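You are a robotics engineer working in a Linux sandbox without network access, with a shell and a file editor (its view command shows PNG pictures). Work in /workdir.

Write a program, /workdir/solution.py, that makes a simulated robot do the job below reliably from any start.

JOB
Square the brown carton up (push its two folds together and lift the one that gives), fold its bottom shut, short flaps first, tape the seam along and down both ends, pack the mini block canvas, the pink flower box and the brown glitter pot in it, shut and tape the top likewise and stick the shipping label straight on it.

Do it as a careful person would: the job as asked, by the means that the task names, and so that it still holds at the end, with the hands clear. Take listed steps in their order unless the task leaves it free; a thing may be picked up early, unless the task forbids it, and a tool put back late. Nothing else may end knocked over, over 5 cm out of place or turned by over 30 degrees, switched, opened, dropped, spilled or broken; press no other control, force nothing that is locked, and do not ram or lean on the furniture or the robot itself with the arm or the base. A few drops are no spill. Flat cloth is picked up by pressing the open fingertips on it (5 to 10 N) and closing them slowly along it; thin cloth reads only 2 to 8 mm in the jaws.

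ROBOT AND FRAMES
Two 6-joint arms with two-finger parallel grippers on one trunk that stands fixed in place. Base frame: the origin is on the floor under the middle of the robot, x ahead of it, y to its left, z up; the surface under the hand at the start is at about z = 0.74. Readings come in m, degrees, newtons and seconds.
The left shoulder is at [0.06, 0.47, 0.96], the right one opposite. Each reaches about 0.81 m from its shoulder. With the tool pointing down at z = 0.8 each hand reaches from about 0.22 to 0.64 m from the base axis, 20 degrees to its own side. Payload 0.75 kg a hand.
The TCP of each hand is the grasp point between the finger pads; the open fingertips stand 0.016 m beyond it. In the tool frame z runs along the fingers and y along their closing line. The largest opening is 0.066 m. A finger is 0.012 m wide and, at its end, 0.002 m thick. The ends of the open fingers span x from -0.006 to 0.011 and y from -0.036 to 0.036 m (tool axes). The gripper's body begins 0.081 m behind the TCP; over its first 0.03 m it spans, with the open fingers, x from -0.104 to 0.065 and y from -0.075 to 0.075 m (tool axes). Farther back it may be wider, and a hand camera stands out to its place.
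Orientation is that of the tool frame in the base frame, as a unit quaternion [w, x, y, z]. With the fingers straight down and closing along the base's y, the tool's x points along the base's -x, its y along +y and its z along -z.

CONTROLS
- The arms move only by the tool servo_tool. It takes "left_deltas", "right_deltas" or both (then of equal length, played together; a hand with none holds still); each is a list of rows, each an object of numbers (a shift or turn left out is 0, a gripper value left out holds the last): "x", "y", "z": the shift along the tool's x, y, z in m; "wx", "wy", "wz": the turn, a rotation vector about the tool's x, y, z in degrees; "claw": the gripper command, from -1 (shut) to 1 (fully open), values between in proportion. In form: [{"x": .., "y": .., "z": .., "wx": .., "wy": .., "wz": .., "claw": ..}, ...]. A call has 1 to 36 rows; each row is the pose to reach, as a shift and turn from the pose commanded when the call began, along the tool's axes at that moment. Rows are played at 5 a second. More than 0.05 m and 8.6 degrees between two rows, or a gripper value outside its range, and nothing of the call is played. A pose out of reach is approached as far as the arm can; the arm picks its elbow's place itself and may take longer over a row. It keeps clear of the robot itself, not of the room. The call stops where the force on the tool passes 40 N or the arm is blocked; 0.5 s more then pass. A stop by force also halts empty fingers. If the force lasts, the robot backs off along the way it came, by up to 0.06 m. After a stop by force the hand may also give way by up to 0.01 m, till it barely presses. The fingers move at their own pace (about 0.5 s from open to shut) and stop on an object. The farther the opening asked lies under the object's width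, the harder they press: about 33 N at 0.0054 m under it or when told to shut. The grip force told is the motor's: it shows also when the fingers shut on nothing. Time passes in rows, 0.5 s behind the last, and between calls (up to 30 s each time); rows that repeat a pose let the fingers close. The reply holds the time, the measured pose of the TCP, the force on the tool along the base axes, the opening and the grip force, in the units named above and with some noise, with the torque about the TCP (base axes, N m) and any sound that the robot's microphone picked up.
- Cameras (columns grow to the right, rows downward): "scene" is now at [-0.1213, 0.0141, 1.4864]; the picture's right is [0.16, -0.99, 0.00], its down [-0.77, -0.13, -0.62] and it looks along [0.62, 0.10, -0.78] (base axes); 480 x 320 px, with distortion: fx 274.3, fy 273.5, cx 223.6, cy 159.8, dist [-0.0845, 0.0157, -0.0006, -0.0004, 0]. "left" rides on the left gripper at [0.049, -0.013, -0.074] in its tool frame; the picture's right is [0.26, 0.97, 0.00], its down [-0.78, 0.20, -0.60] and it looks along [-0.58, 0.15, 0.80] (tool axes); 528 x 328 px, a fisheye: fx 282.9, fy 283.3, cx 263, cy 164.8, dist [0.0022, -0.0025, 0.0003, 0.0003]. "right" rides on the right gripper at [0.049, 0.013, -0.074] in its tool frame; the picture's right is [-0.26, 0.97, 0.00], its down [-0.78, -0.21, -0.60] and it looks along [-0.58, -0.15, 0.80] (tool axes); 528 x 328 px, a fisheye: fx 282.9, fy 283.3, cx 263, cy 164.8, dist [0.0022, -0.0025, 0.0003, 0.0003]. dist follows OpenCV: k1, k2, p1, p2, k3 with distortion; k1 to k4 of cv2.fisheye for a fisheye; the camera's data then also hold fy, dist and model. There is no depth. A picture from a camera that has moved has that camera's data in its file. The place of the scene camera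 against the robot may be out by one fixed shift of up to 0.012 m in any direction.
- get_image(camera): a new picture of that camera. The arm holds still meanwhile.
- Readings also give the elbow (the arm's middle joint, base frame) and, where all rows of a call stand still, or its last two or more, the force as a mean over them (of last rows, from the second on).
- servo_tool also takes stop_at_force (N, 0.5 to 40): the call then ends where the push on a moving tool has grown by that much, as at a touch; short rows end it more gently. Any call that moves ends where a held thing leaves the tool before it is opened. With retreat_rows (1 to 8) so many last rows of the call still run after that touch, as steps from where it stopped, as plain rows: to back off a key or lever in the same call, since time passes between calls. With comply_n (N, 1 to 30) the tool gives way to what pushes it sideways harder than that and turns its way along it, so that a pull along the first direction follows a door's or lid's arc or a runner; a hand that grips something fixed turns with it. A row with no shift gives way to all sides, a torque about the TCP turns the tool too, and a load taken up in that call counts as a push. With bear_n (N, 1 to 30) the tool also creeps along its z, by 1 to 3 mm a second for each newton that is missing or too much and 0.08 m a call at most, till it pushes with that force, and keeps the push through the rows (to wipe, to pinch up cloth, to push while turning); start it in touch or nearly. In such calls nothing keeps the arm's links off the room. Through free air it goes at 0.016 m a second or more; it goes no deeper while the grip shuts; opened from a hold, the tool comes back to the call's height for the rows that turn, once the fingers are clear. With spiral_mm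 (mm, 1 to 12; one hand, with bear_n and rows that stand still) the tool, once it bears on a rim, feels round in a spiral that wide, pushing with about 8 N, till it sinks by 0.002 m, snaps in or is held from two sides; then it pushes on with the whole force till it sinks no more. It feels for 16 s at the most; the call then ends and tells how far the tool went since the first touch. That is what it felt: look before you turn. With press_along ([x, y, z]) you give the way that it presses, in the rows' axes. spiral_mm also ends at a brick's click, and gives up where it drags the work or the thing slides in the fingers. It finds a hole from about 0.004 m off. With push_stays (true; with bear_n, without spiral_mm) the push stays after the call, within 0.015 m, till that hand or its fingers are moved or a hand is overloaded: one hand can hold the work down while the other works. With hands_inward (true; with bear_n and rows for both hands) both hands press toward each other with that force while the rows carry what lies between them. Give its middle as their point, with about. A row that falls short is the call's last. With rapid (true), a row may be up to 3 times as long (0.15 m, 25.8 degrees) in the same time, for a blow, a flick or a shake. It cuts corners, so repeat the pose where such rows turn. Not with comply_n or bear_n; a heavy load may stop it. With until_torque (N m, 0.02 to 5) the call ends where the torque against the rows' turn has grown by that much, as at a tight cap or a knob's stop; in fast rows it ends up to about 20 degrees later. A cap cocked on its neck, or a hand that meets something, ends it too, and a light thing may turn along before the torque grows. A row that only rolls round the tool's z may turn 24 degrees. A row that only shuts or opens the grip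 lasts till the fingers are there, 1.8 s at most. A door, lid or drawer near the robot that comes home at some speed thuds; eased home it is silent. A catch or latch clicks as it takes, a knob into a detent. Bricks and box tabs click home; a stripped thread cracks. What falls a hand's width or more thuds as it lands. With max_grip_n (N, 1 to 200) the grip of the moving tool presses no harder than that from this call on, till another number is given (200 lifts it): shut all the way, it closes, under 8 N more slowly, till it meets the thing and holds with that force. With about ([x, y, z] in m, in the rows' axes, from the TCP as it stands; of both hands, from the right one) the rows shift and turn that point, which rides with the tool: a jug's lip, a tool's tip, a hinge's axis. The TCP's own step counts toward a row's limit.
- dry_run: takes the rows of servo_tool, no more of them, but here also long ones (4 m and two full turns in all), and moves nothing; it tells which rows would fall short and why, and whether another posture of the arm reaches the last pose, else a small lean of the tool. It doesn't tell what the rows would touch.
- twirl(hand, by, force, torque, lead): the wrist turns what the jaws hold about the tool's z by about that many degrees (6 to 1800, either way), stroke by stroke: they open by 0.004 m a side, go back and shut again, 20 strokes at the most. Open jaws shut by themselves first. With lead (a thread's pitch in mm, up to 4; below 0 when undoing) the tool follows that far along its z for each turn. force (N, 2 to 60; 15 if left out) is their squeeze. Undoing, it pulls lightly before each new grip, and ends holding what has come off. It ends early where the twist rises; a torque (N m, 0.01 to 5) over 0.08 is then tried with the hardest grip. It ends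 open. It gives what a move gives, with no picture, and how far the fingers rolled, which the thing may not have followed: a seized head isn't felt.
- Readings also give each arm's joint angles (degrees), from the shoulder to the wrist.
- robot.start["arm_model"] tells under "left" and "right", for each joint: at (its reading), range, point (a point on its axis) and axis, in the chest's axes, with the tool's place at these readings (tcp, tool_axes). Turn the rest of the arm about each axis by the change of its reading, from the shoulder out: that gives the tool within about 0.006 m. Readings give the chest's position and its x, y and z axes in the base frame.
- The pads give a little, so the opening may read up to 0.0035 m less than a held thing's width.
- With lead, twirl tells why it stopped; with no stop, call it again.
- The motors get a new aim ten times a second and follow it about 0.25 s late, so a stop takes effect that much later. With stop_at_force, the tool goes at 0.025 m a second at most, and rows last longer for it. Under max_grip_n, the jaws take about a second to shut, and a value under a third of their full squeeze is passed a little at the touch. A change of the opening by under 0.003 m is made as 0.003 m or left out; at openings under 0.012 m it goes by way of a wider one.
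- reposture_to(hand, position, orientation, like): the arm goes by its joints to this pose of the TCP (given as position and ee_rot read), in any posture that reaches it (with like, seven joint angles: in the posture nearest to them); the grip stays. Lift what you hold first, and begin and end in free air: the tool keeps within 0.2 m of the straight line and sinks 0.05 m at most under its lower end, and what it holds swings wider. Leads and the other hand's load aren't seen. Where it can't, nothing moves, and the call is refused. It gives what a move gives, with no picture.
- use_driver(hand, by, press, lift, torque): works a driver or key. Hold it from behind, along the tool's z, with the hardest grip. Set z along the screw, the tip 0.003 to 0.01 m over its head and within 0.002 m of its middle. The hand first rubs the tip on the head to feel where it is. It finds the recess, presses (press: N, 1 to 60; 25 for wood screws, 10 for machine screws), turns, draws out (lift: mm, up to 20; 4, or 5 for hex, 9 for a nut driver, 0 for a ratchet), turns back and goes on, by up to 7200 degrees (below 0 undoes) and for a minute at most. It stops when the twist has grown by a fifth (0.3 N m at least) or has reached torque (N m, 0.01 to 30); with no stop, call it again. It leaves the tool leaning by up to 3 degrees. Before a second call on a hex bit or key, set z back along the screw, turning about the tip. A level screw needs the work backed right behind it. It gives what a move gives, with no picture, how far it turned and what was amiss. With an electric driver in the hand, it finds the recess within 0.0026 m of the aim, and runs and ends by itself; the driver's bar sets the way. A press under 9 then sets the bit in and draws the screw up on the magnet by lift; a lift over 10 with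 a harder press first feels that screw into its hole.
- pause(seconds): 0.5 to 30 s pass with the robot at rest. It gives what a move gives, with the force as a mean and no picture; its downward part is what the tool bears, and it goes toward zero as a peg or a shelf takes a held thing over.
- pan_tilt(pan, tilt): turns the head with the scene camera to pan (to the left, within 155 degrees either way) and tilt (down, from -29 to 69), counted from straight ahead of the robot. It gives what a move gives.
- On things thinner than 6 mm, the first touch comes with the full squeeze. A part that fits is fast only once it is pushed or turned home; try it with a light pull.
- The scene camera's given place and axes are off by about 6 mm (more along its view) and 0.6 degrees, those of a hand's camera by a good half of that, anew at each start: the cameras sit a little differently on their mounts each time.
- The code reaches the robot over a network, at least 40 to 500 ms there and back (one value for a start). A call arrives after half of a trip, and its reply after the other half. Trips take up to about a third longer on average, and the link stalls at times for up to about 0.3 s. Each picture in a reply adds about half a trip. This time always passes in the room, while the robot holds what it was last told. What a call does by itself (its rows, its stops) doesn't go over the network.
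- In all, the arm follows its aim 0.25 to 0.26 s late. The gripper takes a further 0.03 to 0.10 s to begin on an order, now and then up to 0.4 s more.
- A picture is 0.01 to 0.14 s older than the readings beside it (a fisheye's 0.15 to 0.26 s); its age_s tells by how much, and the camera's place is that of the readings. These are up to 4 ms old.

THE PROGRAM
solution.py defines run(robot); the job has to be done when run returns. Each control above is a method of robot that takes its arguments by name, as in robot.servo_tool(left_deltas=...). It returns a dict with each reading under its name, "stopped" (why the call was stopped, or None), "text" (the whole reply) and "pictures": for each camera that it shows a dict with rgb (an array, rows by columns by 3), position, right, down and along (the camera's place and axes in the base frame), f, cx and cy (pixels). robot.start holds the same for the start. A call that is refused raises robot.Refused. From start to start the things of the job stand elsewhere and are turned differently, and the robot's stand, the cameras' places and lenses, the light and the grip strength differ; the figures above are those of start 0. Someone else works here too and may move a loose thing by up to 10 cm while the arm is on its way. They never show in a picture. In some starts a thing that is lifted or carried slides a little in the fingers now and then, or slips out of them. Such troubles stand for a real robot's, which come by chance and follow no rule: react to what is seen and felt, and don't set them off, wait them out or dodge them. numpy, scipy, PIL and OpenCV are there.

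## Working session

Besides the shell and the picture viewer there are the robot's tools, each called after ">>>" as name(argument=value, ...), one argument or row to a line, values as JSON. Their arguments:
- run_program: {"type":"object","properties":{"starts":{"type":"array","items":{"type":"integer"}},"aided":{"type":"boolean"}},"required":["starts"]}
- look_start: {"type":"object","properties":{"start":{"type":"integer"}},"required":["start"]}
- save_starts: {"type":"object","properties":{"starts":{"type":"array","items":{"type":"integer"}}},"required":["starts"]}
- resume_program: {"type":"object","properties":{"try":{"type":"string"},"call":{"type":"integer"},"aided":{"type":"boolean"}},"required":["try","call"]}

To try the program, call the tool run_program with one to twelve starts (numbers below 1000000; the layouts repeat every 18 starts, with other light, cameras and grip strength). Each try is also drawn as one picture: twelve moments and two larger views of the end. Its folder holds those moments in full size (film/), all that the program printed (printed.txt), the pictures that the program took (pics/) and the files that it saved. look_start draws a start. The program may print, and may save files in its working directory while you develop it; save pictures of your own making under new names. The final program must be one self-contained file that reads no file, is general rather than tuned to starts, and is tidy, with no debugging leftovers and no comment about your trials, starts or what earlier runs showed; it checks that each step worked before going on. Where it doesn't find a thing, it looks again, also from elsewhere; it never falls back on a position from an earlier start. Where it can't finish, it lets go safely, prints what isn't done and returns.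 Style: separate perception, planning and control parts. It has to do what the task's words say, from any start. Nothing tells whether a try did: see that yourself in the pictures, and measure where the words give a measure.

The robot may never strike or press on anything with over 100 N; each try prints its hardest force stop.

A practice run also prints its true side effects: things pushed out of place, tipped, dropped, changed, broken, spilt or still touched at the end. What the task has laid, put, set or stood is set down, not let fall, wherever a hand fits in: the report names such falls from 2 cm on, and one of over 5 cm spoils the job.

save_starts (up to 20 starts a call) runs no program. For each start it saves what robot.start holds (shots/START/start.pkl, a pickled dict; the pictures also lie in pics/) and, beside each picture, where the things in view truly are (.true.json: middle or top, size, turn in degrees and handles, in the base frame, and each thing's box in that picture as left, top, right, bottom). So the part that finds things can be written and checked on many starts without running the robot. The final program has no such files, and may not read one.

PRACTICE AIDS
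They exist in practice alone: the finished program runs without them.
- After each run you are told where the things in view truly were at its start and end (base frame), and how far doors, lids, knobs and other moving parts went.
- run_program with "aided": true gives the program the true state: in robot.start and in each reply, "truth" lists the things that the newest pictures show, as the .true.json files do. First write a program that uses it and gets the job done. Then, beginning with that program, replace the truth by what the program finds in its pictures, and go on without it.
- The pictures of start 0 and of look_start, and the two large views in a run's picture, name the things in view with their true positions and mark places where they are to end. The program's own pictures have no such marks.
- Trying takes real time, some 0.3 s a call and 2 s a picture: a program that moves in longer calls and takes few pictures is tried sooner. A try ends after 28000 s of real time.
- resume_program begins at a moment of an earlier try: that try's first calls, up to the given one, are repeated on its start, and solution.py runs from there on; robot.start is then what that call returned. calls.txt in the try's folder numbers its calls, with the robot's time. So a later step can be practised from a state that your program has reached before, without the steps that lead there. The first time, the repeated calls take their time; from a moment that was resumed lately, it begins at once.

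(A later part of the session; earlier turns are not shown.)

View /workdir/v/ends.png

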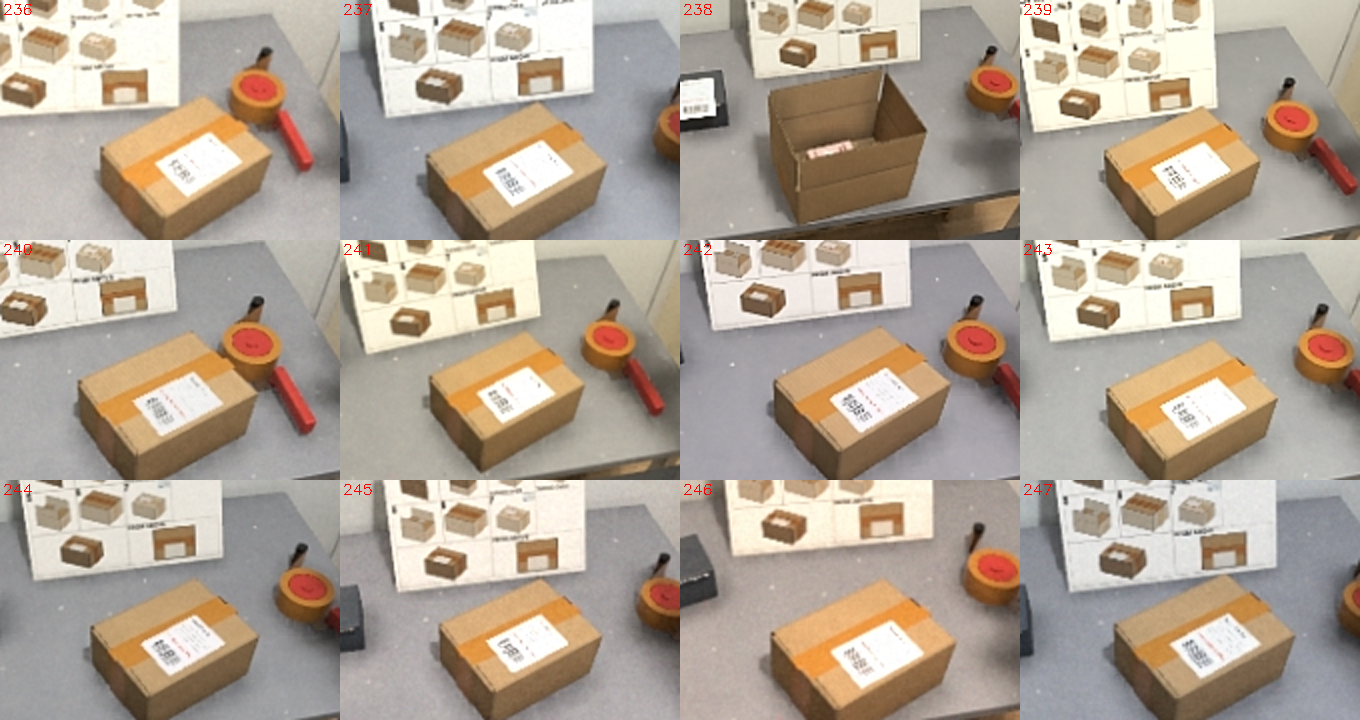

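View /workdir/v/tails.png

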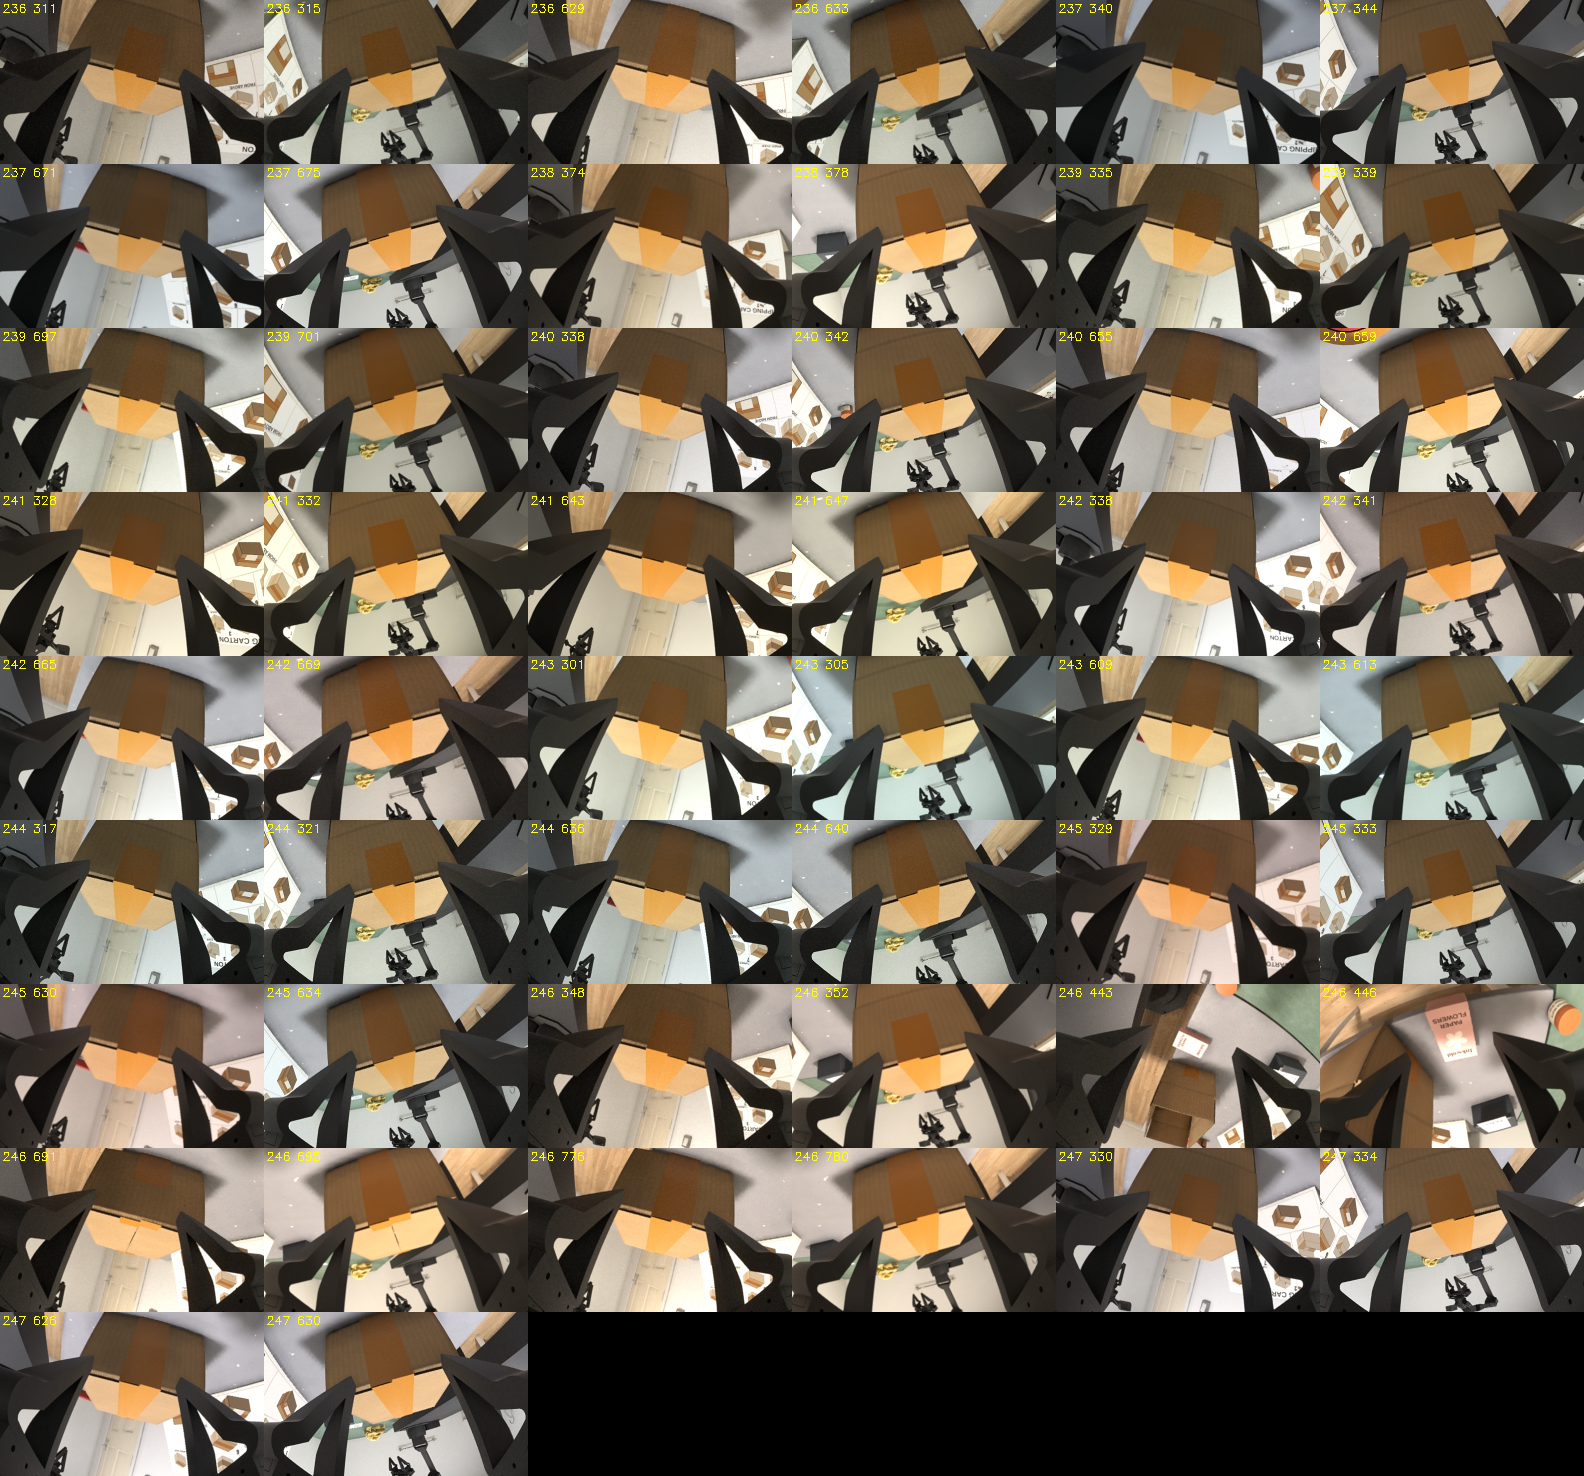

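```bash
cd /workdir && sed -n 1,330p src/job.py
```

```text
# ======================================================================================
# The job
# ======================================================================================

# Where each hand's camera looks at the flat carton from, and how the hand is rolled, to show the errors of all joints.
CALIBRATION_EYES = {
    "right": [((0.27, -0.40, 1.03), 60), ((0.25, -0.32, 0.98), -60), ((0.24, -0.16, 0.99), 60), ((0.48, -0.21, 1.0), 30),
              ((0.45, -0.15, 1.04), -30), ((0.33, -0.25, 1.1), 0), ((0.42, -0.45, 0.98), 0), ((0.46, -0.45, 0.93), -60)],
    "left": [((0.32, 0.15, 0.99), -60), ((0.39, 0.09, 1.06), -60), ((0.23, 0.04, 1.0), -60), ((0.24, 0.01, 1.03), 60),
             ((0.34, 0.05, 1.0), 0), ((0.51, 0.10, 0.99), 30), ((0.42, 0.10, 0.95), -30), ((0.30, 0.10, 1.12), 90)]}
MIDDLE = vec(0.48, -0.15, TABLE)
TRIES = 5
MISHAPS = Trouble, ValueError, LookupError, cv2.error  # the latter come of pictures that show nothing to work on


class Worker:
    """Looks for things, and takes the hands along plans."""

    def __init__(self, robot):
        self.bot = Bot(robot)
        self.planner = Planner(self.bot.arms)
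        self.table, self.head, self.things, self.pot_fell = {}, np.zeros(6), {}, False

    @property
    def carton(self):
        return self.things[CARTON]

    def note(self, name, thing):
        self.things[name] = thing
        self.planner.things[name] = thing.blocks()
        return thing

    def shot(self, camera):
        view = self.bot.picture(camera)
        if camera in HANDS:
            return Shot(view.on_arm(self.bot.arms[camera]), self.table[camera])
        arms = [self.planner.body(hand, self.bot.posture(hand), self.bot.gap(hand)) for hand in HANDS]
        return Shot(view.moved(self.head), self.table[camera], arms)

    def spot(self, name, shot, span=0.12, turn=24):
        """The thing if the shot shows it, else None."""
        if name == POT and self.pot_fell and shot.view.fisheye:
            thing, score = locate_fallen(shot, self.things[name], span)
        elif name == GUN and self.gun_home and span > 0.04:
            thing, score = locate_dropped(shot, self.things[name], span, turn)
        else:
            thing, score = locate(shot, self.things[name], span, turn)
        return self.note(name, thing) if score > 0.3 else None

    def find(self, name, span=0.12, turn=24):
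        """Looks for a thing with the head, then with the hands out of the way, then with the hands' cameras."""
        if self.spot(name, self.shot("scene"), span, turn):
            return self.things[name]
        self.park()
        if self.spot(name, self.shot("scene"), max(span, 0.3), 90):
            return self.things[name]
        for hand, x in itertools.product(HANDS, (0.3, 0.45)):
            pose = looking(hand, vec(x, 0.3 * SIDE[hand] - 0.1, 1.12), at_height(self.things[name].p, TABLE))
            if hand in self.table and self.planner.worth([leg(**{hand: pose})]) > 0:
                self.go(hand, [pose])
                pale = [self.things[other] for other in (LEAFLET, LABEL) if other != name and other in self.planner.things]
                found = self.spot(name, self.shot(hand).without(pale), 0.25, 90)
                self.park(hand)
                if found:
                    return found
        raise Trouble(f"the {name} is nowhere to be seen")

    def sure(self, thing, *rivals):
        """How far the head's picture shows a thing rather than any of its rivals."""
        shot = self.shot("scene").masked(thing.colour)
        return min(favours(shot, thing, rival) for rival in rivals)

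    def recognise(self, *cartons):
        """Looks which of these the carton is like now; in doubt it has the side up that it should."""
        shot, up = self.shot("scene"), self.carton.up
        fits = [locate(shot, carton, 0.12, 32) for carton in cartons]
        return self.note(CARTON, max(fits, key=lambda fit: fit[1] + 0.06 * (up in ("front", "top") and fit[0].up == up))[0])

    def back_off(self, hand, *offsets):
        """Shifts a hand as far as it reaches."""
        with contextlib.suppress(Trouble):
            self.bot.shift(hand, *offsets, step=0.015)

    def lift_out(self):
        """If the right hand reaches down into the carton, takes it straight up out of it."""
        aim, box = self.bot.aim("right"), self.carton.blocks()[0]
        if aim.R[2, 2] < -0.85 and box.distance(aim.p[None])[0] < 0:
            if not len(self.planner.load["right"]):
                self.bot.grip("right", OPEN)
            self.back_off("right", Z * (corners(box)[:, 2].max() + 0.06 - aim.p[2]))

    def let_go(self):
        """Takes the empty hands off whatever they touch, and parks them."""
        hands = [hand for hand in HANDS if not len(self.planner.load[hand])]
        for hand in hands:
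            if self.planner.clearance(hand, [self.bot.posture(hand)], OPEN) < 0.015:
                back = -self.bot.aim(hand).R[:, 2] * 0.03
                self.back_off(hand, back + Z * 0.005, back + Z * 0.06)
        self.park(*hands)

    def go(self, hand, poses):
        """Takes the hand round all things to the first of the poses, in a posture that suits the others too."""
        bot, planner = self.bot, self.planner
        end, gap = planner.track(hand, poses, bot.posture(hand)).joints[0], poses[0].gap
        other = planner.body(OTHER[hand], bot.posture(OTHER[hand]), OPEN)
        bot.mind_wrist(hand)
        for again in range(6 if bot.arms[hand].margin(end) > -2 else 0):
            why = bot.travel(hand, planner.route(hand, bot.posture(hand), end, OPEN if gap is None else gap, other), gap)
            if not why and np.abs(bot.readings(hand) + bot.arms[hand].offset - end).max() < 8:
                return
            bot.resync(hand)
            if again % 2 and not bot.now["stopped"] and planner.clearance(hand, [bot.posture(hand), end], OPEN) > 0.06:
                with contextlib.suppress(Trouble):
                    bot.swing_to(hand, end)
        raise Trouble(f"the {hand} hand does not get to {np.round(poses[0].p, 2)}")

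    def park(self, *hands):
        for hand in hands or HANDS:
            if np.linalg.norm(self.bot.aim(hand).p - HOME[hand].p) > 0.01:
                self.go(hand, [HOME[hand]])

    def approach(self, plan):
        for hand, poses in joined(plan).items():
            self.go(hand, poses)

    def follow(self, plan, loosely=False, **options):
        """Takes the hands through the legs of a plan; loosely, it goes on where an arm has only fallen short."""
        for ways, pace in plan:
            why = self.bot.move(**ways, **pace, **options)
            if why and not (loosely and why == SHORT):
                raise Stopped(f"a hand was stopped ({why})")

    def choose(self, options, make, ignore=()):
        """The plan for the best of the options."""
        value, arguments = self.planner.best(options, make, ignore)
        if value < -0.5:
            raise Trouble("the hands have no room or no reach for it")
        return arguments

    def begin(self, name, make):
        """Brings the hands to the start of the plan make(thing), and returns the plan unless the thing has moved meanwhile."""
        for _ in range(4):
            old = self.find(name)
            self.approach(make(old))
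            thing = self.spot(name, self.shot("scene")) or old
            if moved(old, thing) < 0.012:
                return make(thing)
            self.park()
        raise Trouble(f"the {name} keeps moving")


class Job(Worker):
    """The steps of the job; each ends with a check that it has worked."""

    def __init__(self, robot):
        super().__init__(robot)
        self.slip = self.gun_home = self.taken = self.label_skew = None
        self.gape = self.drift = self.sidestep = self.pry = self.slack = self.easy_gap = 0.0
        self.failures, self.shown = 0, {}

    def attempt(self, step, *arguments):
        """Does a step, and again after a failure, from hands that are empty and clear."""
        for self.failures in range(TRIES):
            try:
                if self.taken or self.slip is not None:
                    raise Trouble("a hand cannot put down what it holds")
                return step(*arguments)
            except MISHAPS as trouble:
                last = trouble
                self.recover()
        raise last

    @property
    def aside(self):
        """Once a step has failed twice, it is aimed a little to either side."""
        return (0, 0, 0.007, -0.007, 0)[self.failures]

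    def recover(self):
        for action in (self.withdraw_gun, self.lift_out, self.put_item_back, self.let_go, self.put_gun_back, self.park,
                       lambda: self.find(CARTON, 0.25, 56)):
            with contextlib.suppress(*MISHAPS):
                action()

    def look_round(self):
        """Finds the things on the table, and how the arms and the cameras are off."""
        self.bot.call("pan_tilt", pan=-10, tilt=48)
        self.planner.things["unseen"] = [Block.spanning((0.62, -1, 0), (1, 1, 1.0)), Block.spanning((0, -1, 0), (1, 1, 0.84))]
        self.park()
        self.table["scene"] = table_colour([self.bot.picture("scene")])
        self.things = {CARTON: Flat(MIDDLE, 90), GUN: Gun.lying(MIDDLE - Y * 0.33, 0),
                       LABEL: Label(at_height(MIDDLE + Y * 0.3, Label.FED), 0), LEAFLET: Leaflet(MIDDLE + X * 0.18, 0)}
        self.things.update({name: Item(MIDDLE + Y * 0.25, 0, name) for name in ITEMS})
        self.spot(LEAFLET, self.shot("scene"), 0.22, 32)
        self.calibrate()
        shot = self.shot("scene")
        self.spot(LEAFLET, shot)
        for name in (GUN, LABEL) + ITEMS:
            if not self.spot(name, shot, 0.3, 90 if name in ITEMS else 60):
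                self.find(name, 0.4, 90)
        del self.planner.things["unseen"]

    def calibrate(self):
        for _ in range(3):
            flat, views = self.find(CARTON, 0.26, 60), {hand: [] for hand in HANDS}
            for hand, eyes in CALIBRATION_EYES.items():
                for eye, roll in eyes:
                    pose = looking(hand, vec(*eye), flat.p, roll)
                    if self.planner.worth([leg(**{hand: pose})], ("unseen",)) > 0:
                        self.go(hand, [pose])
                        views[hand].append(self.bot.picture(hand))
                self.park(hand)
                self.table[hand] = table_colour(views[hand])
            scene = Shot(self.bot.picture("scene"), self.table["scene"])
            if moved(flat, self.find(CARTON)) < 0.005:
                shots = {hand: [Shot(view, self.table[hand]) for view in views[hand]] for hand in HANDS}
                arms, head, fit = calibrate(flat, scene, shots)
                if fit > 0.55:
                    self.bot.arms.update(arms)
                    self.head = head
                    return
        raise Trouble("the cameras' pictures do not agree")

    def make_room(self):
        """Moves things that are in the way, and slides the flat carton to where both hands get at its folds."""
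        if crowded(self.find(GUN, turn=60)):
            self.take_gun()
            self.put_gun_back()
        for _ in range(4):
            flat = self.find(CARTON)
            goal, room = clearing(self.planner, flat, [self.find(name, turn=90) for name in ITEMS])
            blocking = [self.things[name] for name in ITEMS if leeway(self.things[name], *room) < 0.008]
            for item in sorted(blocking, key=lambda item: -item.p[1]):
                self.move_item("left", item.name, [(cost, p, yaw) for cost, p, yaw in OUT_OF_THE_WAY
                                                   if leeway(item._replace(p=p, yaw=yaw), *room) > 0.025])
            if moved(flat, goal) > 0.01:
                self.drag_carton(goal)
            elif not blocking:
                return

    def drag_carton(self, goal):
        """One hand hardly turns the carton as it slides it, so for a turn both take part if they can."""
        turn = abs(wrap(goal.yaw - self.carton.yaw))
        options = [(lean / 100 + 0.5 * (turn > 12), lean, {"right": 0.0}) for lean in (0, 6, 12)]
        if turn > 12 and isinstance(self.carton, Flat):
            options += [(0, 12, {"left": spot, "right": spot - 0.23}) for spot in (0.13, 0.155)]
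        how = self.choose(options, lambda *how: dragging(self.carton, goal, *how), (CARTON, "table"))
        self.follow(self.begin(CARTON, lambda carton: dragging(carton, goal, *how))[1:])
        self.note(CARTON, goal)
        self.park()
        self.find(CARTON)

    def take_item(self, hand, name, how_for):
        """Grips an item; how_for(item) tells how, and that is returned."""
        for _ in range(4):
            old = self.find(name, turn=90)
            how = how_for(old)
            self.approach(picking(hand, old, *how))
            item = self.spot(name, self.shot(hand), 0.035, 12)
            if item and item.tipped == old.tipped and moved(old, item) < 0.02:
                self.follow(picking(hand, item, *how)[1:])
                self.bot.grip(hand, 0.0, 7, item.squeeze)
                if self.holds(hand, item):
                    grasp = grasp_of(item, *how)._replace(gap=None)
                    self.taken = hand, item, grasp
                    self.planner.load[hand] = (corners(item.blocks()[0]) - grasp.p) @ grasp.R
                    del self.planner.things[name]
                    return how
                self.release(hand)
            self.park(hand)
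        raise Trouble(f"the {hand} hand gets no hold of the {name}")

    def holds(self, hand, item):
        return abs(self.bot.gap(hand) + 0.002 - item.size[1]) < 0.007

    def release(self, hand, rise=0.07):
        self.taken, self.planner.load[hand] = None, np.zeros((0, 3))
        self.bot.grip(hand, OPEN, 4)
        self.bot.shift(hand, Z * rise, step=0.018)

    def put_item_back(self):
        """If a hand was stopped with an item, sets that down where it was taken."""
        if self.taken:
            hand, item, grasp = self.taken
            self.bot.call("pause", seconds=1.0)
            if self.bot.gap(hand) > 0.02:
                self.go(hand, [shifted(grasp, Z * 0.048)])
                self.follow([leg(**{hand: grasp}, step=0.012, hold=2)])
            elif item.name == POT:
                self.pot_fell = True
            self.note(item.name, item)
            self.release(hand)

    def move_item(self, hand, name, places):
        goals = []

        def how_for(item):
            value, (goal, *how) = moving(self.planner, hand, item, places)
            if value < -0.5:
                raise Trouble(f"the {hand} hand has no room or no reach for the {name}")
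            goals.append(goal)
            return how

        how = self.take_item(hand, name, how_for)
        self.follow(carrying(hand, self.things[name], goals[-1], *how))
        self.note(name, goals[-1])
        self.release(hand)
        self.park(hand)

    def square(self):
        """Squares the carton up. After a failure it is first pressed flat again, and the right fold is met higher or lower."""
        if self.failures:
            self.gape = max(self.gape, 0.0022 * (self.carton.angle > 0))
            self.drag_carton(Flat(at_height(self.carton.p + Y * 0.03 * sin(self.carton.angle), TABLE), self.carton.yaw))
        self.make_room()
        gape = self.gape + (0, 0.0007, -0.0007, 0.002, 0)[self.failures]
        options = [(abs(spot) * 3 + k / 10, spot, SQUARING_GOAL + by)
                   for spot in (0, 0.02, -0.02, 0.035, -0.035) for k, by in enumerate((ZERO, Y * 0.015, -Y * 0.012, -X * 0.015))]
        spot, goal = self.choose(options, lambda *how: squaring(self.carton, *how), ("table", CARTON))
        plan, flat = self.begin(CARTON, lambda flat: squaring(flat, spot, goal, gape=gape)), self.carton
        try:
            self.follow(plan[:1])
            lifts = [self.feel_table(hand, plan[1].ways[hand][0]) for hand in HANDS]
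            self.open_up(flat, squaring(flat, spot, goal, lifts, gape)[2:])
            self.note(CARTON, Carton.opened(goal, 90, 88))
        finally:
            self.let_go()
            self.recognise(flat, *(Carton.opened(goal, 90, angle) for angle in range(15, 101, 8)))
        if self.carton.angle < 68:
            raise Trouble("the carton does not stay square")
```

```bash
cd /workdir && cat runs/148_start238/printed.txt | tail -20; sed -n 505,560p runs/148_start238/calls.txt | cut -c1-220; cat t_flip.py | head -30; cat t_st.py
```

```text
Stopped, because the left hand gets no hold of the brown glitter pot. Not done: pack the brown glitter pot, fold the short top flaps, fold the long top flaps, tape the top, take the label, stick the label on.
505 928.8 s servo_tool
506 928.9 s get_image
507 930.4 s servo_tool
508 932.1 s servo_tool
509 936.3 s servo_tool
510 938.4 s servo_tool
511 939.8 s servo_tool
512 945.7 s servo_tool
513 945.8 s get_image
514 946.0 s get_image
515 946.2 s get_image
516 950.2 s servo_tool
517 950.3 s get_image
518 954.4 s servo_tool
519 955.0 s get_image
520 955.2 s get_image
521 955.5 s get_image
522 958.8 s servo_tool
523 958.9 s get_image
524 960.4 s servo_tool
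525 962.0 s servo_tool
526 964.3 s servo_tool
527 965.7 s servo_tool
528 967.1 s servo_tool
529 969.7 s servo_tool
530 969.8 s get_image
531 973.1 s servo_tool
532 973.2 s get_image
533 974.7 s servo_tool
534 976.3 s servo_tool
535 978.5 s servo_tool
536 980.2 s servo_tool
537 981.6 s servo_tool
538 984.2 s servo_tool
539 984.3 s get_image
540 987.6 s servo_tool
541 987.7 s get_image
542 989.2 s servo_tool
543 990.9 s servo_tool
544 993.1 s servo_tool
545 994.8 s servo_tool
546 996.2 s servo_tool
547 998.8 s servo_tool
548 998.9 s get_image
549 1002.1 s servo_tool
550 1002.2 s get_image
551 1003.8 s servo_tool
552 1005.4 s servo_tool
553 1007.6 s servo_tool
554 1009.2 s servo_tool
555 1010.6 s servo_tool
556 1013.2 s servo_tool
557 1013.4 s get_image
558 1013.6 s get_image
559 1017.6 s servo_tool
560 1017.7 s get_image
from t_st import *
import json,glob,time
def shot(run,n):
    f=glob.glob(f'runs/{run}/pics/{n:03d}_*.png')[0]; d=json.load(open(f[:-3]+'json')); d['rgb']=cv2.imread(f)[...,::-1].copy()
    v=View(d,None); return Shot(v,table_colour([v]))
ims=[]
for run,n,p in (('142_start232',297,(.537,-.595,139)),('142_start232',306,(.537,-.595,139)),('142_start224',288,(.308,-.582,74)),('138_start212',297,(.445,-.577,-58)),('138_start212',305,(.445,-.577,-58)),('138_start212',308,(.445,-.577,-58)),('138_start212',273,(.47,-.47,16)),('138_start212',302,(.47,-.47,16))):
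    fs=sorted(int(os.path.basename(f)[:3]) for f in glob.glob(f'runs/{run}/pics/*.png')); n=min(k for k in fs if k>=n)
    s=shot(run,n); g=Gun.lying(vec(.45,-.48,0),0); t0=time.time()
    b=locate_dropped(s,g,.3)
    print(run,n,p,[(x.p[:2],round(x.yaw),round(sc,2)) for x,sc in (b,)],b[0].tipped,f'{time.time()-t0:.1f}s')
    K=5 if not s.view.fisheye else 2.5
    im=cv2.resize(s.view.rgb[...,::-1].copy(),None,fx=K,fy=K,interpolation=cv2.INTER_CUBIC)
    for so in b[0].solids()+[b[0].at(Gun.PLATE),b[0].at(Gun.ROLL)]: cv2.polylines(im,[cv2.convexHull(((s.view.project(so)+.5)*K).astype(np.int32))],1,(0,255,0),1)
    c=((s.view.project(vec(p[0],p[1],.77)[None])[0])*K).astype(int); im=cv2.copyMakeBorder(im,300,300,300,300,0)
    ims.append(im[c[1]+100:c[1]+500,c[0]+20:c[0]+580])
cv2.imwrite('v/a.png',cv2.resize(np.vstack([np.hstack(ims[:3]),np.hstack(ims[3:6])]),None,fx=.65,fy=.65,interpolation=cv2.INTER_AREA))
import pickle,os,sys
os.system('cd /workdir; cat src/base.py src/things.py src/sight.py src/route.py src/ways.py src/bot.py src/job.py > /tmp/sol.py'); sys.path.insert(0,'/tmp')
from sol import *
import sol as S
np.set_printoptions(precision=3,suppress=True,linewidth=200)
def load(run,tag):
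    d=pickle.load(open(f'/workdir/runs/{run}/state_{tag}.pkl','rb'))
    W={n:getattr(S,v[1])(*v[2]) for n,v in d['vars']['things'].items()}
    pl=Planner({h:Arm(h,e) for h,e in d['arms'].items()})
    for n,t in W.items():
        if n in d['obst']: pl.things[n]=t.blocks()
    return W,pl
def why(pl,plan,ignore=(),hands=HANDS):
    o=''
    for h,P in joined(plan).items():
        if h not in hands: continue
        t=pl.track(h,P); J=np.array(t.joints); a=pl.arms[h]
        m=np.minimum(J-a.offset-a.LOW,a.HIGH-J+a.offset); i,k=np.unravel_index(m.argmin(),m.shape)
        c={n:[pl.clearance(h,[q],P[0].gap or .02,[m for m in pl.things if m!=n]) for q in J] for n in pl.things if n not in ignore}; n=min(c,key=lambda n:min(c[n]))
        o+=f' | {h[0]} m{t.margin:.0f} j{k}={J[i,k]:.0f}@{i/len(J):.2f} c{min(c[n])*1000:.0f} {n[-6:]}@{np.argmin(c[n])/len(J):.2f}'
    return o
```

```bash
cd /workdir && ls runs/148_start238/pics | grep png | awk -F_ '$1>=480 && $1<=600' | tr '\n' ' '; echo; grep -n "def pack" -A75 src/job.py | head -130; grep -n "class Item" -A50 src/things.py
```

```text
484_scene.png 486_right.png 492_scene.png 499_scene.png 501_right.png 503_scene.png 504_scene.png 506_left.png 516_scene.png 518_right.png 525_scene.png 527_right.png 534_scene.png 536_right.png 543_scene.png 544_scene.png 545_scene.png 547_right.png 549_scene.png 550_scene.png 551_scene.png 553_left.png 560_scene.png 562_left.png 569_scene.png 571_left.png 578_scene.png 580_left.png 587_scene.png 588_scene.png 590_right.png 592_scene.png 593_scene.png 594_scene.png 596_left.png 
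739:    def pack(self, name):
740-        """The left hand passes an item on by way of the table, and the right one sets it into the carton."""
741-        def how_for(item):
742-            turn = 15 - item.yaw if item.round else 180 * round((15 - item.yaw) / 180)
743-            return self.choose([(0, turn, STOWING_LEAN)], lambda *how: picking("right", item, *how), ITEMS)
744-
745-        if self.failures:
746-            if self.is_packed(name):
747-                self.planner.things.pop(name, None)
748-                return
749-            self.free_item(name)
750-        self.straighten(PACKING)
751-        for other in ITEMS:
752-            if other != name and other in self.planner.things and nearness(self.find(other, turn=90).blocks(), RELAY_ROOM) < 0:
753-                self.move_item("left", other, OUT_OF_THE_WAY)
754-        self.move_item("left", name, relays(self.planner, self.things[name]))
755-        self.take_item("right", name, how_for)
756-        start = self.bot.aim("right")
757-        self.follow([leg(right=shifted(start, Z * 0.04), step=0.012),
758-                     leg(right=start._replace(p=at_height(start.p, self.carton.p[2] + LEGS + 0.06)))])
759-        plan = stowing(self.find(CARTON), self.things[name], self.aside)
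760-        self.follow(plan)
761-        self.release("right", (plan[0].ways["right"][0].p - self.bot.aim("right").p)[2])
762-        if not self.is_packed(name):
763-            raise Trouble(f"the {name} is not seen in the carton")
764-
765-    def grip_label(self, skew):
766-        """Grips the label's free end; less far in if the jaws have caught the feeder's edge as well."""
767-        self.follow(self.begin(LABEL, lambda label: taking_label(label, skew))[1:2])
768-        for bite in LABEL_BITES:
769-            self.follow(taking_label(self.things[LABEL], skew, bite)[2:3], despite=SPRINGING)
770-            self.bot.grip("left", 0.0, 4)
771-            if self.bot.gap("left") < 0.0022:
772-                return self.things[LABEL]
773-            self.bot.grip("left", 0.018)
774-        raise Trouble("the jaws do not get the label alone")
775-
776-    def take_label(self):
777-        self.straighten(LABELLING)
778-        label = self.find(LABEL)
779-        skew, = self.choose([(k / 10, -7.5 * k) for k in range(6)], lambda skew: taking_label(label, skew), (LABEL,))
780-        label = self.grip_label(skew)
781-        self.follow(taking_label(label, skew)[3:], despite=SPRINGING)
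782-        if locate(self.shot("scene"), label, 0.02, 8)[1] > 0.3:
783-            raise Trouble("the label is still on its feeder")
784-        hanging = [heading(label.yaw) * far + heading(label.yaw + 90) * side - Z * sag
785-                   for side in (-0.04, 0.04) for far, sag in ((0.05, 0.03), (0.1, 0.0), (0.08, 0.07))]
786-        self.label_skew, self.planner.load["left"] = skew, np.array(hanging) @ self.bot.aim("left").R
787-
788-    def stick_label(self):
789-        if self.label_skew is not None:
790-            plan = self.begin(CARTON, lambda carton: labelling(label_on(carton), self.label_skew))
791-            self.label_skew, self.planner.load["left"] = None, np.zeros((0, 3))
792-            self.follow(plan, despite=SPRINGING)
793-        self.park()
794-        carton = self.find(CARTON)
795-        self.note(LABEL, label_on(carton))
796-        label = self.spot(LABEL, self.shot("scene"), 0.04, 20)
797-        if not label or abs(wrap(label.yaw - carton.yaw)) > 6:
798-            raise Trouble("the label is not seen straight on the carton")
799-
800-    def steps(self):
801-        """Each step: what it is called, its method and its arguments."""
802-        def shutting(end):
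803-            return [(f"fold the short {end} flaps", self.fold_short_flaps), (f"fold the long {end} flaps", self.fold_long_flaps),
804-                    (f"tape the {end}", self.tape)]
805-
806-        return [("find the things", self.look_round), ("square the carton up", self.square),
807-                ("stand it bottom up", self.turn_up, "bottom"), *shutting("bottom"), ("turn it over", self.turn_up, "top"),
808-                *((f"pack the {name}", self.pack, name) for name in ITEMS), *shutting("top"),
809-                ("take the label", self.take_label), ("stick the label on", self.stick_label)]
810-
811-
812-def run(robot):
813-    job = Job(robot)
814-    steps = job.steps()
172:class Item(namedtuple("Item", "p yaw name tipped", defaults=[False])):
173-    """One of the things to be packed, with its length along yaw. If it is the pot and lies on its side, p is under its lid."""
174-    SIZES = {"mini block canvas": (0.0795, 0.0555, 0.0255), "pink flower box": (0.0895, 0.052, 0.0335),
175-             "brown glitter pot": (0.0515, 0.0515, 0.04)}
176-
177-    @property
178-    def colour(self):
179-        return dict(zip(self.SIZES, ("teal", "pink", "orange")))[self.name]
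180-
181-    @property
182-    def size(self):
183-        return vec(0.0665, 0.0515, 0.0515) if self.tipped else vec(*self.SIZES[self.name])
184-
185-    @property
186-    def round(self):
187-        return self.colour == "orange" and not self.tipped
188-
189-    @property
190-    def squeeze(self):
191-        """How hard it is gripped, in newtons."""
192-        return 20 if self.round or self.tipped else 8
193-
194-    def nudged(self, x):
195-        return self._replace(p=self.p + vec(x[0], x[1], 0), yaw=self.yaw + x[2])
196-
197-    def blocks(self):
198-        return [Block(self.p + Z * self.size[2] / 2, rot(Z, self.yaw), self.size / 2)]
199-
200-    def solids(self):
201-        """What shows its colour: all of a block, the lid of the pot."""
202-        _, width, height = self.size
203-        lid = cylinder(0, 0, width / 2, -0.0068, 0.0068)
204-        if self.tipped:
205-            return [self.p + Z * width / 2 + lid @ (rot(Z, self.yaw) @ rot(Y, 90)).T]
206-        return [self.p + Z * (height - 0.0068) + lid if self.round else corners(self.blocks()[0])]
207-
208-
209-class Gun(namedtuple("Gun", "p R")):
210-    """The tape gun by its middle. Its x axis runs from the handle to the roller; z is up when it lies on the table."""
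211-    LYING = TABLE + 0.029
212-    HANDLE = Block.spanning((-0.151, -0.029, -0.0145), (-0.023, -0.0078, 0.0135))
213-    HUB = disc(vec(0.0365, 0.008, 0.0245), 0.038)
214-    ROLLER, GRIP, CENTRE = vec(0.14, -0.051, 0), vec(-0.04, -0.0184, -0.0085), vec(0.03, -0.005, 0)
215-    BUTT = Block.spanning((-0.151, -0.029, -0.0145), (-0.082, -0.0078, 0.0135))  # what the side plate leaves in view
216-    CRESCENT = (HUB * (1, 1, -1))[HUB[:, 1] > 0.025]
217-    PLATE = np.array([(x, y, -0.029) for x, y in ((-0.04, -0.03), (-0.04, 0.022), (0.063, 0.022), (0.14, -0.05))])
218-    ROLL = cylinder(0.0365, 0.008, 0.053, -0.024, 0.024)
219-    TAIL, LENGTH = vec(-0.118, -0.0184, 0), 0.271  # where it is hoisted, and how far it hangs down from there
220-    BLOCKS = (HANDLE, Block.spanning((-0.017, -0.025, -0.029), (0.089, 0.039, 0.026)),
221-              Block.spanning((0.004, -0.046, -0.029), (0.068, 0.06, 0.026)),
222-              Block.spanning((0.07, -0.064, -0.029), (0.153, -0.015, 0.026)))
```

```bash
cd /workdir && sed -n 1,215p src/sight.py
```

```text
# ======================================================================================
# Perception
# ======================================================================================

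def ramp(values, low, high):
    return np.clip((values - low) / (high - low), 0, 1)


def sample(image, uv, outside=None):
    border = dict(borderMode=cv2.BORDER_REPLICATE) if outside is None else dict(borderValue=outside)
    return cv2.remap(image, uv[..., 0].astype(np.float32), uv[..., 1].astype(np.float32), cv2.INTER_LINEAR, **border)


def filled(likeness, reach):
    """A likeness with the dents and holes of its patches filled, as far as they lie near the patches."""
    mask = (likeness > 0.5).astype(np.uint8)
    near = cv2.dilate(mask, np.ones((reach, reach), np.uint8))
    for contour in cv2.findContours(mask, cv2.RETR_EXTERNAL, cv2.CHAIN_APPROX_SIMPLE)[0]:
        cv2.fillConvexPoly(mask, cv2.convexHull(contour), 1)
    return np.maximum(likeness, cv2.erode(mask, np.ones((3, 3), np.uint8)) * near)


def level_grid(centre, half, cell):
    """Points of a level square; rows run along x and columns along y."""
    steps = np.arange(-round(half / cell), round(half / cell) + 1) * cell
    return centre + steps[:, None, None] * X + steps[None, :, None] * Y


def table_colour(views):
    """The colour that a camera gives to the grey table."""
    ground = level_grid(vec(0.48, -0.17, TABLE), 0.36, 0.005)[36:-36]
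    logs = np.log(np.vstack([sample(v.rgb, v.project(ground), 0).reshape(-1, 3) for v in views]) + 1.0)
    logs = logs[(logs.min(1) > np.percentile(logs[logs > 0], 90) - 1.2) & (logs.max(1) < math.log(245))]
    warmth = logs[:, 0] - logs[:, 2]
    counts, edges = np.histogram(warmth, 40, (-0.8, 1.2))
    counts = np.convolve(counts, [1, 2, 1], "same")
    peaks = [k for k in range(1, 39) if counts[k] >= max(counts[k - 1], counts[k + 1], 0.3 * counts.max())]
    return np.exp(np.median(logs[np.abs(warmth - edges[peaks[0]] - 0.025) < 0.1], axis=0))


class Shot:
    """A picture freed of its colour cast, and how far each pixel looks like one thing or another."""

    GREY = 140.0

    def __init__(self, view, table, arms=()):
        """arms: points of the robot that may hide things, and how thick it is there."""
        self.view = view
        self.rgb = cv2.GaussianBlur(view.rgb.astype(np.float32), (0, 0), 0.6) * (self.GREY / table).astype(np.float32)
        logs = np.log(self.rgb + 6)
        self.clipped = ramp(view.rgb.astype(np.float32), 240, 252)
        self.light = logs.mean(2) - math.log(self.GREY + 6)
        self.light += self.clipped.min(2) * np.maximum(0.4 - self.light, 0)
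        self.warmth = logs[..., 0] - logs[..., 2]
        self.redness = logs[..., 0] - logs[..., 1]
        black = (self.rgb.max(2) < 78) & (np.abs(self.warmth) < 0.38) & (np.abs(self.redness) < 0.22)
        size = 9 if view.fisheye else 3
        black = cv2.morphologyEx(black.astype(np.uint8), cv2.MORPH_OPEN, np.ones((size, size), np.uint8))
        self.known = 1 - cv2.dilate(black, np.ones((3, 3), np.uint8)).astype(np.float32)
        self.behind_arms = np.zeros_like(black)
        for points, thick in arms:
            depths = (points - view.p) @ view.R[:, 2]
            for uv, radius in zip(view.project(points), view.f[0] * (thick + 0.02) / np.maximum(depths, 0.1)):
                cv2.circle(self.behind_arms, np.clip(uv, -1e4, 1e4).round().astype(int).tolist(), round(radius), 1, -1)

    def like(self, colour):
        """How far each pixel has a colour, from 0 to 1."""
        light, warmth, redness = self.light, self.warmth, self.redness
        if colour == "card":
            return ramp(warmth, 0.25, 0.45) * ramp(redness, 0.6, 0.45)
        if colour == "teal":
            teal, flower = ramp(warmth, -0.08, -0.22) * ramp(redness, -0.05, -0.2), ramp(redness - 0.6 * warmth, 0.02, 0.08)
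            return np.maximum(filled(teal, 61 if self.view.fisheye else 21), 0.5 * flower)
        if colour == "pink":
            pink = ramp(redness - 0.4 * warmth, 0.01, 0.05) * ramp(warmth, 0.55, 0.4) * ramp(warmth, -0.05, 0.03)
            return np.maximum(pink, ramp(light, 0.2, 0.35) * (1.0 if self.view.fisheye else 0.5))
        if colour == "orange":
            reddish = np.maximum(ramp(redness - 0.35 * warmth, 0.04, 0.1), self.clipped[..., 0] * ramp(redness, 0.22, 0.27))
            orange = reddish * ramp(warmth, 0.45, 0.65) * ramp(redness, 0.7, 0.55)
            gloss = filled(orange, 61) * ramp(light, -0.25, -0.05) * ramp(warmth, 0.1, 0.2) * self.view.fisheye
            return np.maximum(orange, gloss)
        if colour == "red":
            return ramp(redness - 0.5 * warmth, 0.1, 0.3) * ramp(redness, 0.3, 0.5)
        if colour == "board":
            return cv2.morphologyEx(ramp(light, 0.15, 0.3), cv2.MORPH_CLOSE, np.ones((21, 21), np.uint8))
        return ramp(light, -0.5, 0.3) if self.view.fisheye else ramp(light, 0.1, 0.35)

    def masked(self, colour):
        """The same shot with nothing taken as seen round the arms, except for a colour; and deep shadows as seen."""
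        shot = copy.copy(self)
        if colour in ("card", "teal") and self.behind_arms.any():
            shot.known = np.maximum(self.known, 1 - cv2.dilate(self.behind_arms, np.ones((15, 15), np.uint8)))
        shot.known = shot.known * np.maximum(1 - self.behind_arms, self.like(colour) > 0.5)
        return shot

    def lit(self):
        """The same shot with no colour in its dark parts, such as the wooden floor under the table."""
        shot = copy.copy(self)
        shot.warmth = self.warmth * ramp(self.light, -1.0, -0.6)
        return shot

    def without(self, things):
        """The same shot with nothing taken as seen where these things are."""
        shot = copy.copy(self)
        hidden = silhouette(self.view, [solid for thing in things for solid in thing.solids()])
        shot.known = self.known * (1 - cv2.dilate(hidden, np.ones((5, 5), np.uint8)))
        return shot

    def unmasked(self):
        """The same shot with its black parts, mostly the robot's own, taken as seen."""
        shot = copy.copy(self)
        shot.known = np.ones_like(self.known)
        return shot


def hulls(view, solids):
    """For each convex solid the indices, among all their vertices, of its outline as the camera sees it."""
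    c = (np.vstack(solids) - view.p) @ view.R
    flat = (c[:, :2] / np.maximum(c[:, 2:], 0.01)).astype(np.float32)
    starts = np.cumsum([0] + [len(solid) for solid in solids])
    return [a + cv2.convexHull(flat[a:b], returnPoints=False)[:, 0] for a, b in zip(starts, starts[1:])], flat


def outline(view, solids):
    """Samples of the joint outline of convex solids, as weights of their vertices; and the same a little farther on."""
    rings, flat = hulls(view, solids)
    first, second = np.concatenate(rings), np.concatenate([np.roll(ring, -1) for ring in rings])
    uv = view.project(np.vstack(solids))
    counts = np.clip(np.round(np.linalg.norm(uv[second] - uv[first], axis=1) / (8 if view.fisheye else 3)), 0, 60).astype(int)
    counts[(counts == 0) & (np.arange(len(counts)) % 2 == 0)] = 1
    edge = np.repeat(np.arange(len(counts)), counts)
    t = np.concatenate([(np.arange(n) + 0.5) / n for n in counts if n])
    mix = np.eye(len(flat))[first[edge]] * (1 - t[:, None]) + np.eye(len(flat))[second[edge]] * t[:, None]
    step = (np.eye(len(flat))[second[edge]] - np.eye(len(flat))[first[edge]]) * 0.01
    c = (mix @ np.vstack(solids) - view.p) @ view.R
    beyond = c[:, :2] / np.maximum(c[:, 2:], 0.01) + unit(flat[second] - flat[first])[edge][:, ::-1] * (1, -1) * 3 / view.f[0]
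    free = c[:, 2] > 0.03
    for ring in rings:
        side, to = flat[np.roll(ring, -1)] - flat[ring], beyond[:, None] - flat[ring]
        free &= (side[:, 0] * to[..., 1] - side[:, 1] * to[..., 0]).min(1) < 0
    return mix[free], (mix + step)[free]


def profiles(view, points, ahead, reach):
    """Pixels of points on an edge, the edge's outward normals, and offsets along these with their pixels."""
    uv = view.project(points)
    normal = unit(view.project(ahead) - uv)[:, ::-1] * (1, -1)
    offsets = np.arange(-reach - 3, reach + 3.01, 0.5)
    return uv, normal, offsets, uv[:, None] + normal[:, None] * offsets[:, None]


def peak_of(scores, offsets):
    """Where each row of scores is highest, between its samples."""
    k = np.clip(scores.argmax(1), 1, scores.shape[1] - 2)
    a, b, c = (scores[np.arange(len(k)), k + d] for d in (-1, 0, 1))
    return offsets[k] + np.clip((c - a) / (4 * np.maximum(2 * b - a - c, 1e-6)), -0.5, 0.5)


def along_edge(image, grid, normal):
    tangent = normal[:, None, ::-1] * (-1, 1)
    return sum(sample(image, grid + tangent * k) for k in (-1.5, 0, 1.5)) / 3


def watch_outline(shot, likeness, model, place=None):
    """An observer of the outline of the solids model(x), as seen from the view place(x)."""
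    place = place or (lambda x: shot.view)

    def observe(x, reach):
        view, solids = place(x), model(x)
        mix, ahead = outline(view, solids)
        if not len(mix):
            return lambda x: np.zeros(0)
        uv, normal, offsets, grid = profiles(view, mix @ np.vstack(solids), ahead @ np.vstack(solids), reach)
        box = np.ones((1, 6), np.float32) / 6
        like = cv2.filter2D(along_edge(likeness, grid, normal), -1, box, anchor=(0, 0))
        clear = cv2.erode(sample(shot.known, grid, 0), np.ones((1, 11), np.uint8))[:, 6:-6] > 0.5
        score = (like[:, :-12] - like[:, 7:-5]) * clear * (1 - 0.4 * (offsets[6:-6] / reach) ** 2)
        rough = offsets[6:-6][score.argmax(1)]
        colours = along_edge(shot.rgb, grid, normal)
        change = np.linalg.norm(colours[:, 2:] - colours[:, :-2], axis=2)
        found = peak_of(change * ramp(np.abs(offsets[1:-1] - rough[:, None]), 3.0, 1.5), offsets[1:-1])
        ok = score.max(1) > 0.3
        target, normal, mix = (uv + normal * found[:, None])[ok], normal[ok], mix[ok]
        return lambda x: ((place(x).project(mix @ np.vstack(model(x))) - target) * normal).sum(1)
    return observe


def watch_creases(shot, model, place):
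    """An observer of the thin dark lines model(x) on card."""
    t = np.linspace(0.05, 0.95, 18)[:, None, None]

    def points(x, more=0.0):
        lines = model(x)
        return (lines[:, 0] + (lines[:, 1] - lines[:, 0]) * (t + more)).reshape(-1, 3)

    def observe(x, reach):
        uv, normal, offsets, grid = profiles(place(x), points(x), points(x, 0.01), reach + 1)
        light, card = along_edge(shot.light, grid, normal), sample(shot.like("card") * shot.known, grid, 0)
        even = (np.minimum(card[:, 16:], card[:, :-16]) > 0.8) & (np.abs(light[:, 16:] - light[:, :-16]) < 0.12)
        score = ((light[:, 16:] + light[:, :-16]) / 2 - light[:, 8:-8]) * even
        ok = (score.max(1) > 0.03) & (reach < 20)
        target = uv + normal * peak_of(score, offsets[8:-8])[:, None]
        return lambda x: ((place(x).project(points(x)) - target) * normal).sum(1)[ok]
    return observe


def adjust(observers, spread, reaches):
    """The parameters, about zero with this spread, that suit the observers best; and the errors left, in pixels."""
    spread = np.asarray(spread, float)
    x = np.zeros(len(spread))
    for reach in reaches:
        measures = [observe(x, reach) for observe in observers]

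        def errors(x):
            return np.concatenate([measure(x) for measure in measures])
```

```bash
cd /workdir && grep -n "^def " src/sight.py; sed -n '/^def locate(/,/^def locate_dropped/p' src/sight.py; sed -n '/^def grasp_of/,/^def stowing/p' src/ways.py; sed -n '/def grip(/,/^$/p' src/bot.py
```

```text
5:def ramp(values, low, high):
9:def sample(image, uv, outside=None):
14:def filled(likeness, reach):
23:def level_grid(centre, half, cell):
29:def table_colour(views):
116:def hulls(view, solids):
124:def outline(view, solids):
144:def profiles(view, points, ahead, reach):
152:def peak_of(scores, offsets):
159:def along_edge(image, grid, normal):
164:def watch_outline(shot, likeness, model, place=None):
188:def watch_creases(shot, model, place):
207:def adjust(observers, spread, reaches):
227:def search(shot, thing, span, turns, ring=0.016):
253:def locate(shot, thing, span, turn):
276:def locate_fallen(shot, pot, span):
282:def resemblance(shot, gun):
293:def locate_dropped(shot, gun, span, turn):
310:def silhouette(view, solids):
317:def favours(shot, thing, rival):
323:def short_flap_angle(shot, carton, side):
333:def gun_slip(shot, hand, slip):
345:def seated(shot, hand):
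352:def sharpest_edge(shot, line, direction, offsets, sign):
362:def off_seam(shot, carton, gun):
377:def taped(shot, points, across):
386:def area_inside(shot, carton, colour):
393:def watch_fingers(shots, place):
403:def calibrate(flat, scene, shots):
def locate(shot, thing, span, turn):
    """The thing as a shot shows it, within span and turn of where it was thought to be; and how well it fits."""
    shot = shot.unmasked() if isinstance(thing, Label) else shot.masked(thing.colour)
    if isinstance(thing, Flat):
        shot = shot.lit()
    if isinstance(thing, Item) and thing.round:
        turn = 0
    expected = thing
    if span > 0.04:
        thing, _ = search(shot, thing, span, np.linspace(-turn, turn, 2 * math.ceil(turn / 8) + 1))
        span, turn = 0.02, min(turn, 8)
    thing, score = search(shot, thing, span, np.linspace(-turn, turn, 2 * math.ceil(turn / 3) + 1))
    if thing.colour == "card" and favours(shot, thing, expected) < 0.1:
        thing = expected
    observer = watch_outline(shot, shot.like(thing.colour), lambda x: thing.nudged(x).solids())
    spread, reaches = [0.01, 0.01, 4], (8, 5, 3) if shot.view.fisheye else (4, 3, 2)
    if isinstance(thing, Carton) and thing.limp:
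        spread.append(8)
    if isinstance(thing, Item) and thing.tipped:
        spread[2], reaches = 40, reaches[:1] * 3 + reaches
    return thing.nudged(adjust([observer], spread, reaches)[0]), score


def locate_fallen(shot, pot, span):
    """Like locate, for the pot that may have tipped over."""
    upright, lying = (locate(shot, pot._replace(tipped=tipped), span, 90) for tipped in (False, True))
    return lying if favours(shot, lying[0], upright[0]) > 0.28 else upright


def resemblance(shot, gun):
    """How far a shot shows the gun's red, brown and grey parts where they should be, from -1 to 1."""
    grey = silhouette(shot.view, [gun.at(Gun.PLATE)]) * gun.tipped
    red = silhouette(shot.view, gun.solids() + [gun.at(corners(Gun.HANDLE))]) * (1 - grey)
    brown = silhouette(shot.view, [gun.at(Gun.ROLL)]) * (1 - grey - red)
    reddish, warm = shot.like("red"), ramp(shot.warmth, 0.3, 0.5)
    parts = ((red, reddish), (brown, warm * (1 - reddish)), (grey, 1 - warm))[:2 + gun.tipped]
    scores = [(part * shot.known * (2 * likeness - 1)).sum() / (part.sum() + 1) for part, likeness in parts]
    return (np.mean(scores) + min(scores)) / 2


def locate_dropped(shot, gun, span, turn):
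def grasp_of(item, turn, lean, tilt=0.0, ahead=0.0):
    """The fingers astride an item, so far ahead of its middle, leaning along it and tilted across it about their tips."""
    yaw, z = item.yaw + turn, (0.031 if item.tipped else max(0.0265, item.size[2] - 0.004)) + 0.003 * ramp(abs(tilt), 8, 16)
    tilting = rot(heading(yaw), tilt)
    return Pose(item.p + heading(yaw) * ahead + Z * (z - 0.013) + tilting @ Z * 0.013, tilting @ tool(yaw, lean), OPEN)


def before(grasp, back=0.1):
    """Where the hand's camera has a clear view of what the hand is about to take."""
    return shifted(grasp, grasp.R @ vec(0.025, 0, -back))


def picking(hand, item, *how):
    grasp = grasp_of(item, *how)
    above = shifted(grasp, unit(Z - grasp.R[:, 1] * grasp.R[2, 1]) * 0.035)
    return [leg(**{hand: before(grasp)}), leg(**{hand: above}, hold=1), leg(**{hand: grasp}, step=0.01, hold=1)]


def carrying(hand, item, goal, *how):
    """From the grasp of an item to where it stands as goal."""
    start, end = (grasp_of(place, *how)._replace(gap=None) for place in (item, goal))
    return [leg(**{hand: shifted(start, Z * 0.048)}, step=0.015), leg(**{hand: shifted(end, Z * 0.048)}),
            leg(**{hand: [shifted(end, Z * 0.012), end]}, step=0.012, hold=2)]


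STOWING_LEAN = 12
# Each item's tilt across the carton, which sets it beside the middle with the hand in the middle; and the height of its bed.
BEDS = {"mini block canvas": (24, 0.012), "pink flower box": (-14, 0.012), "brown glitter pot": (-14, 0.044)}


def stowing(carton, item, aside=0.0):
    def grip(self, hand, gap, rows=3, force=200):
        return self.play({hand: [(self.posture(hand), gap, self.push[hand])] * rows}, STRAINING, max_grip_n=force)
```

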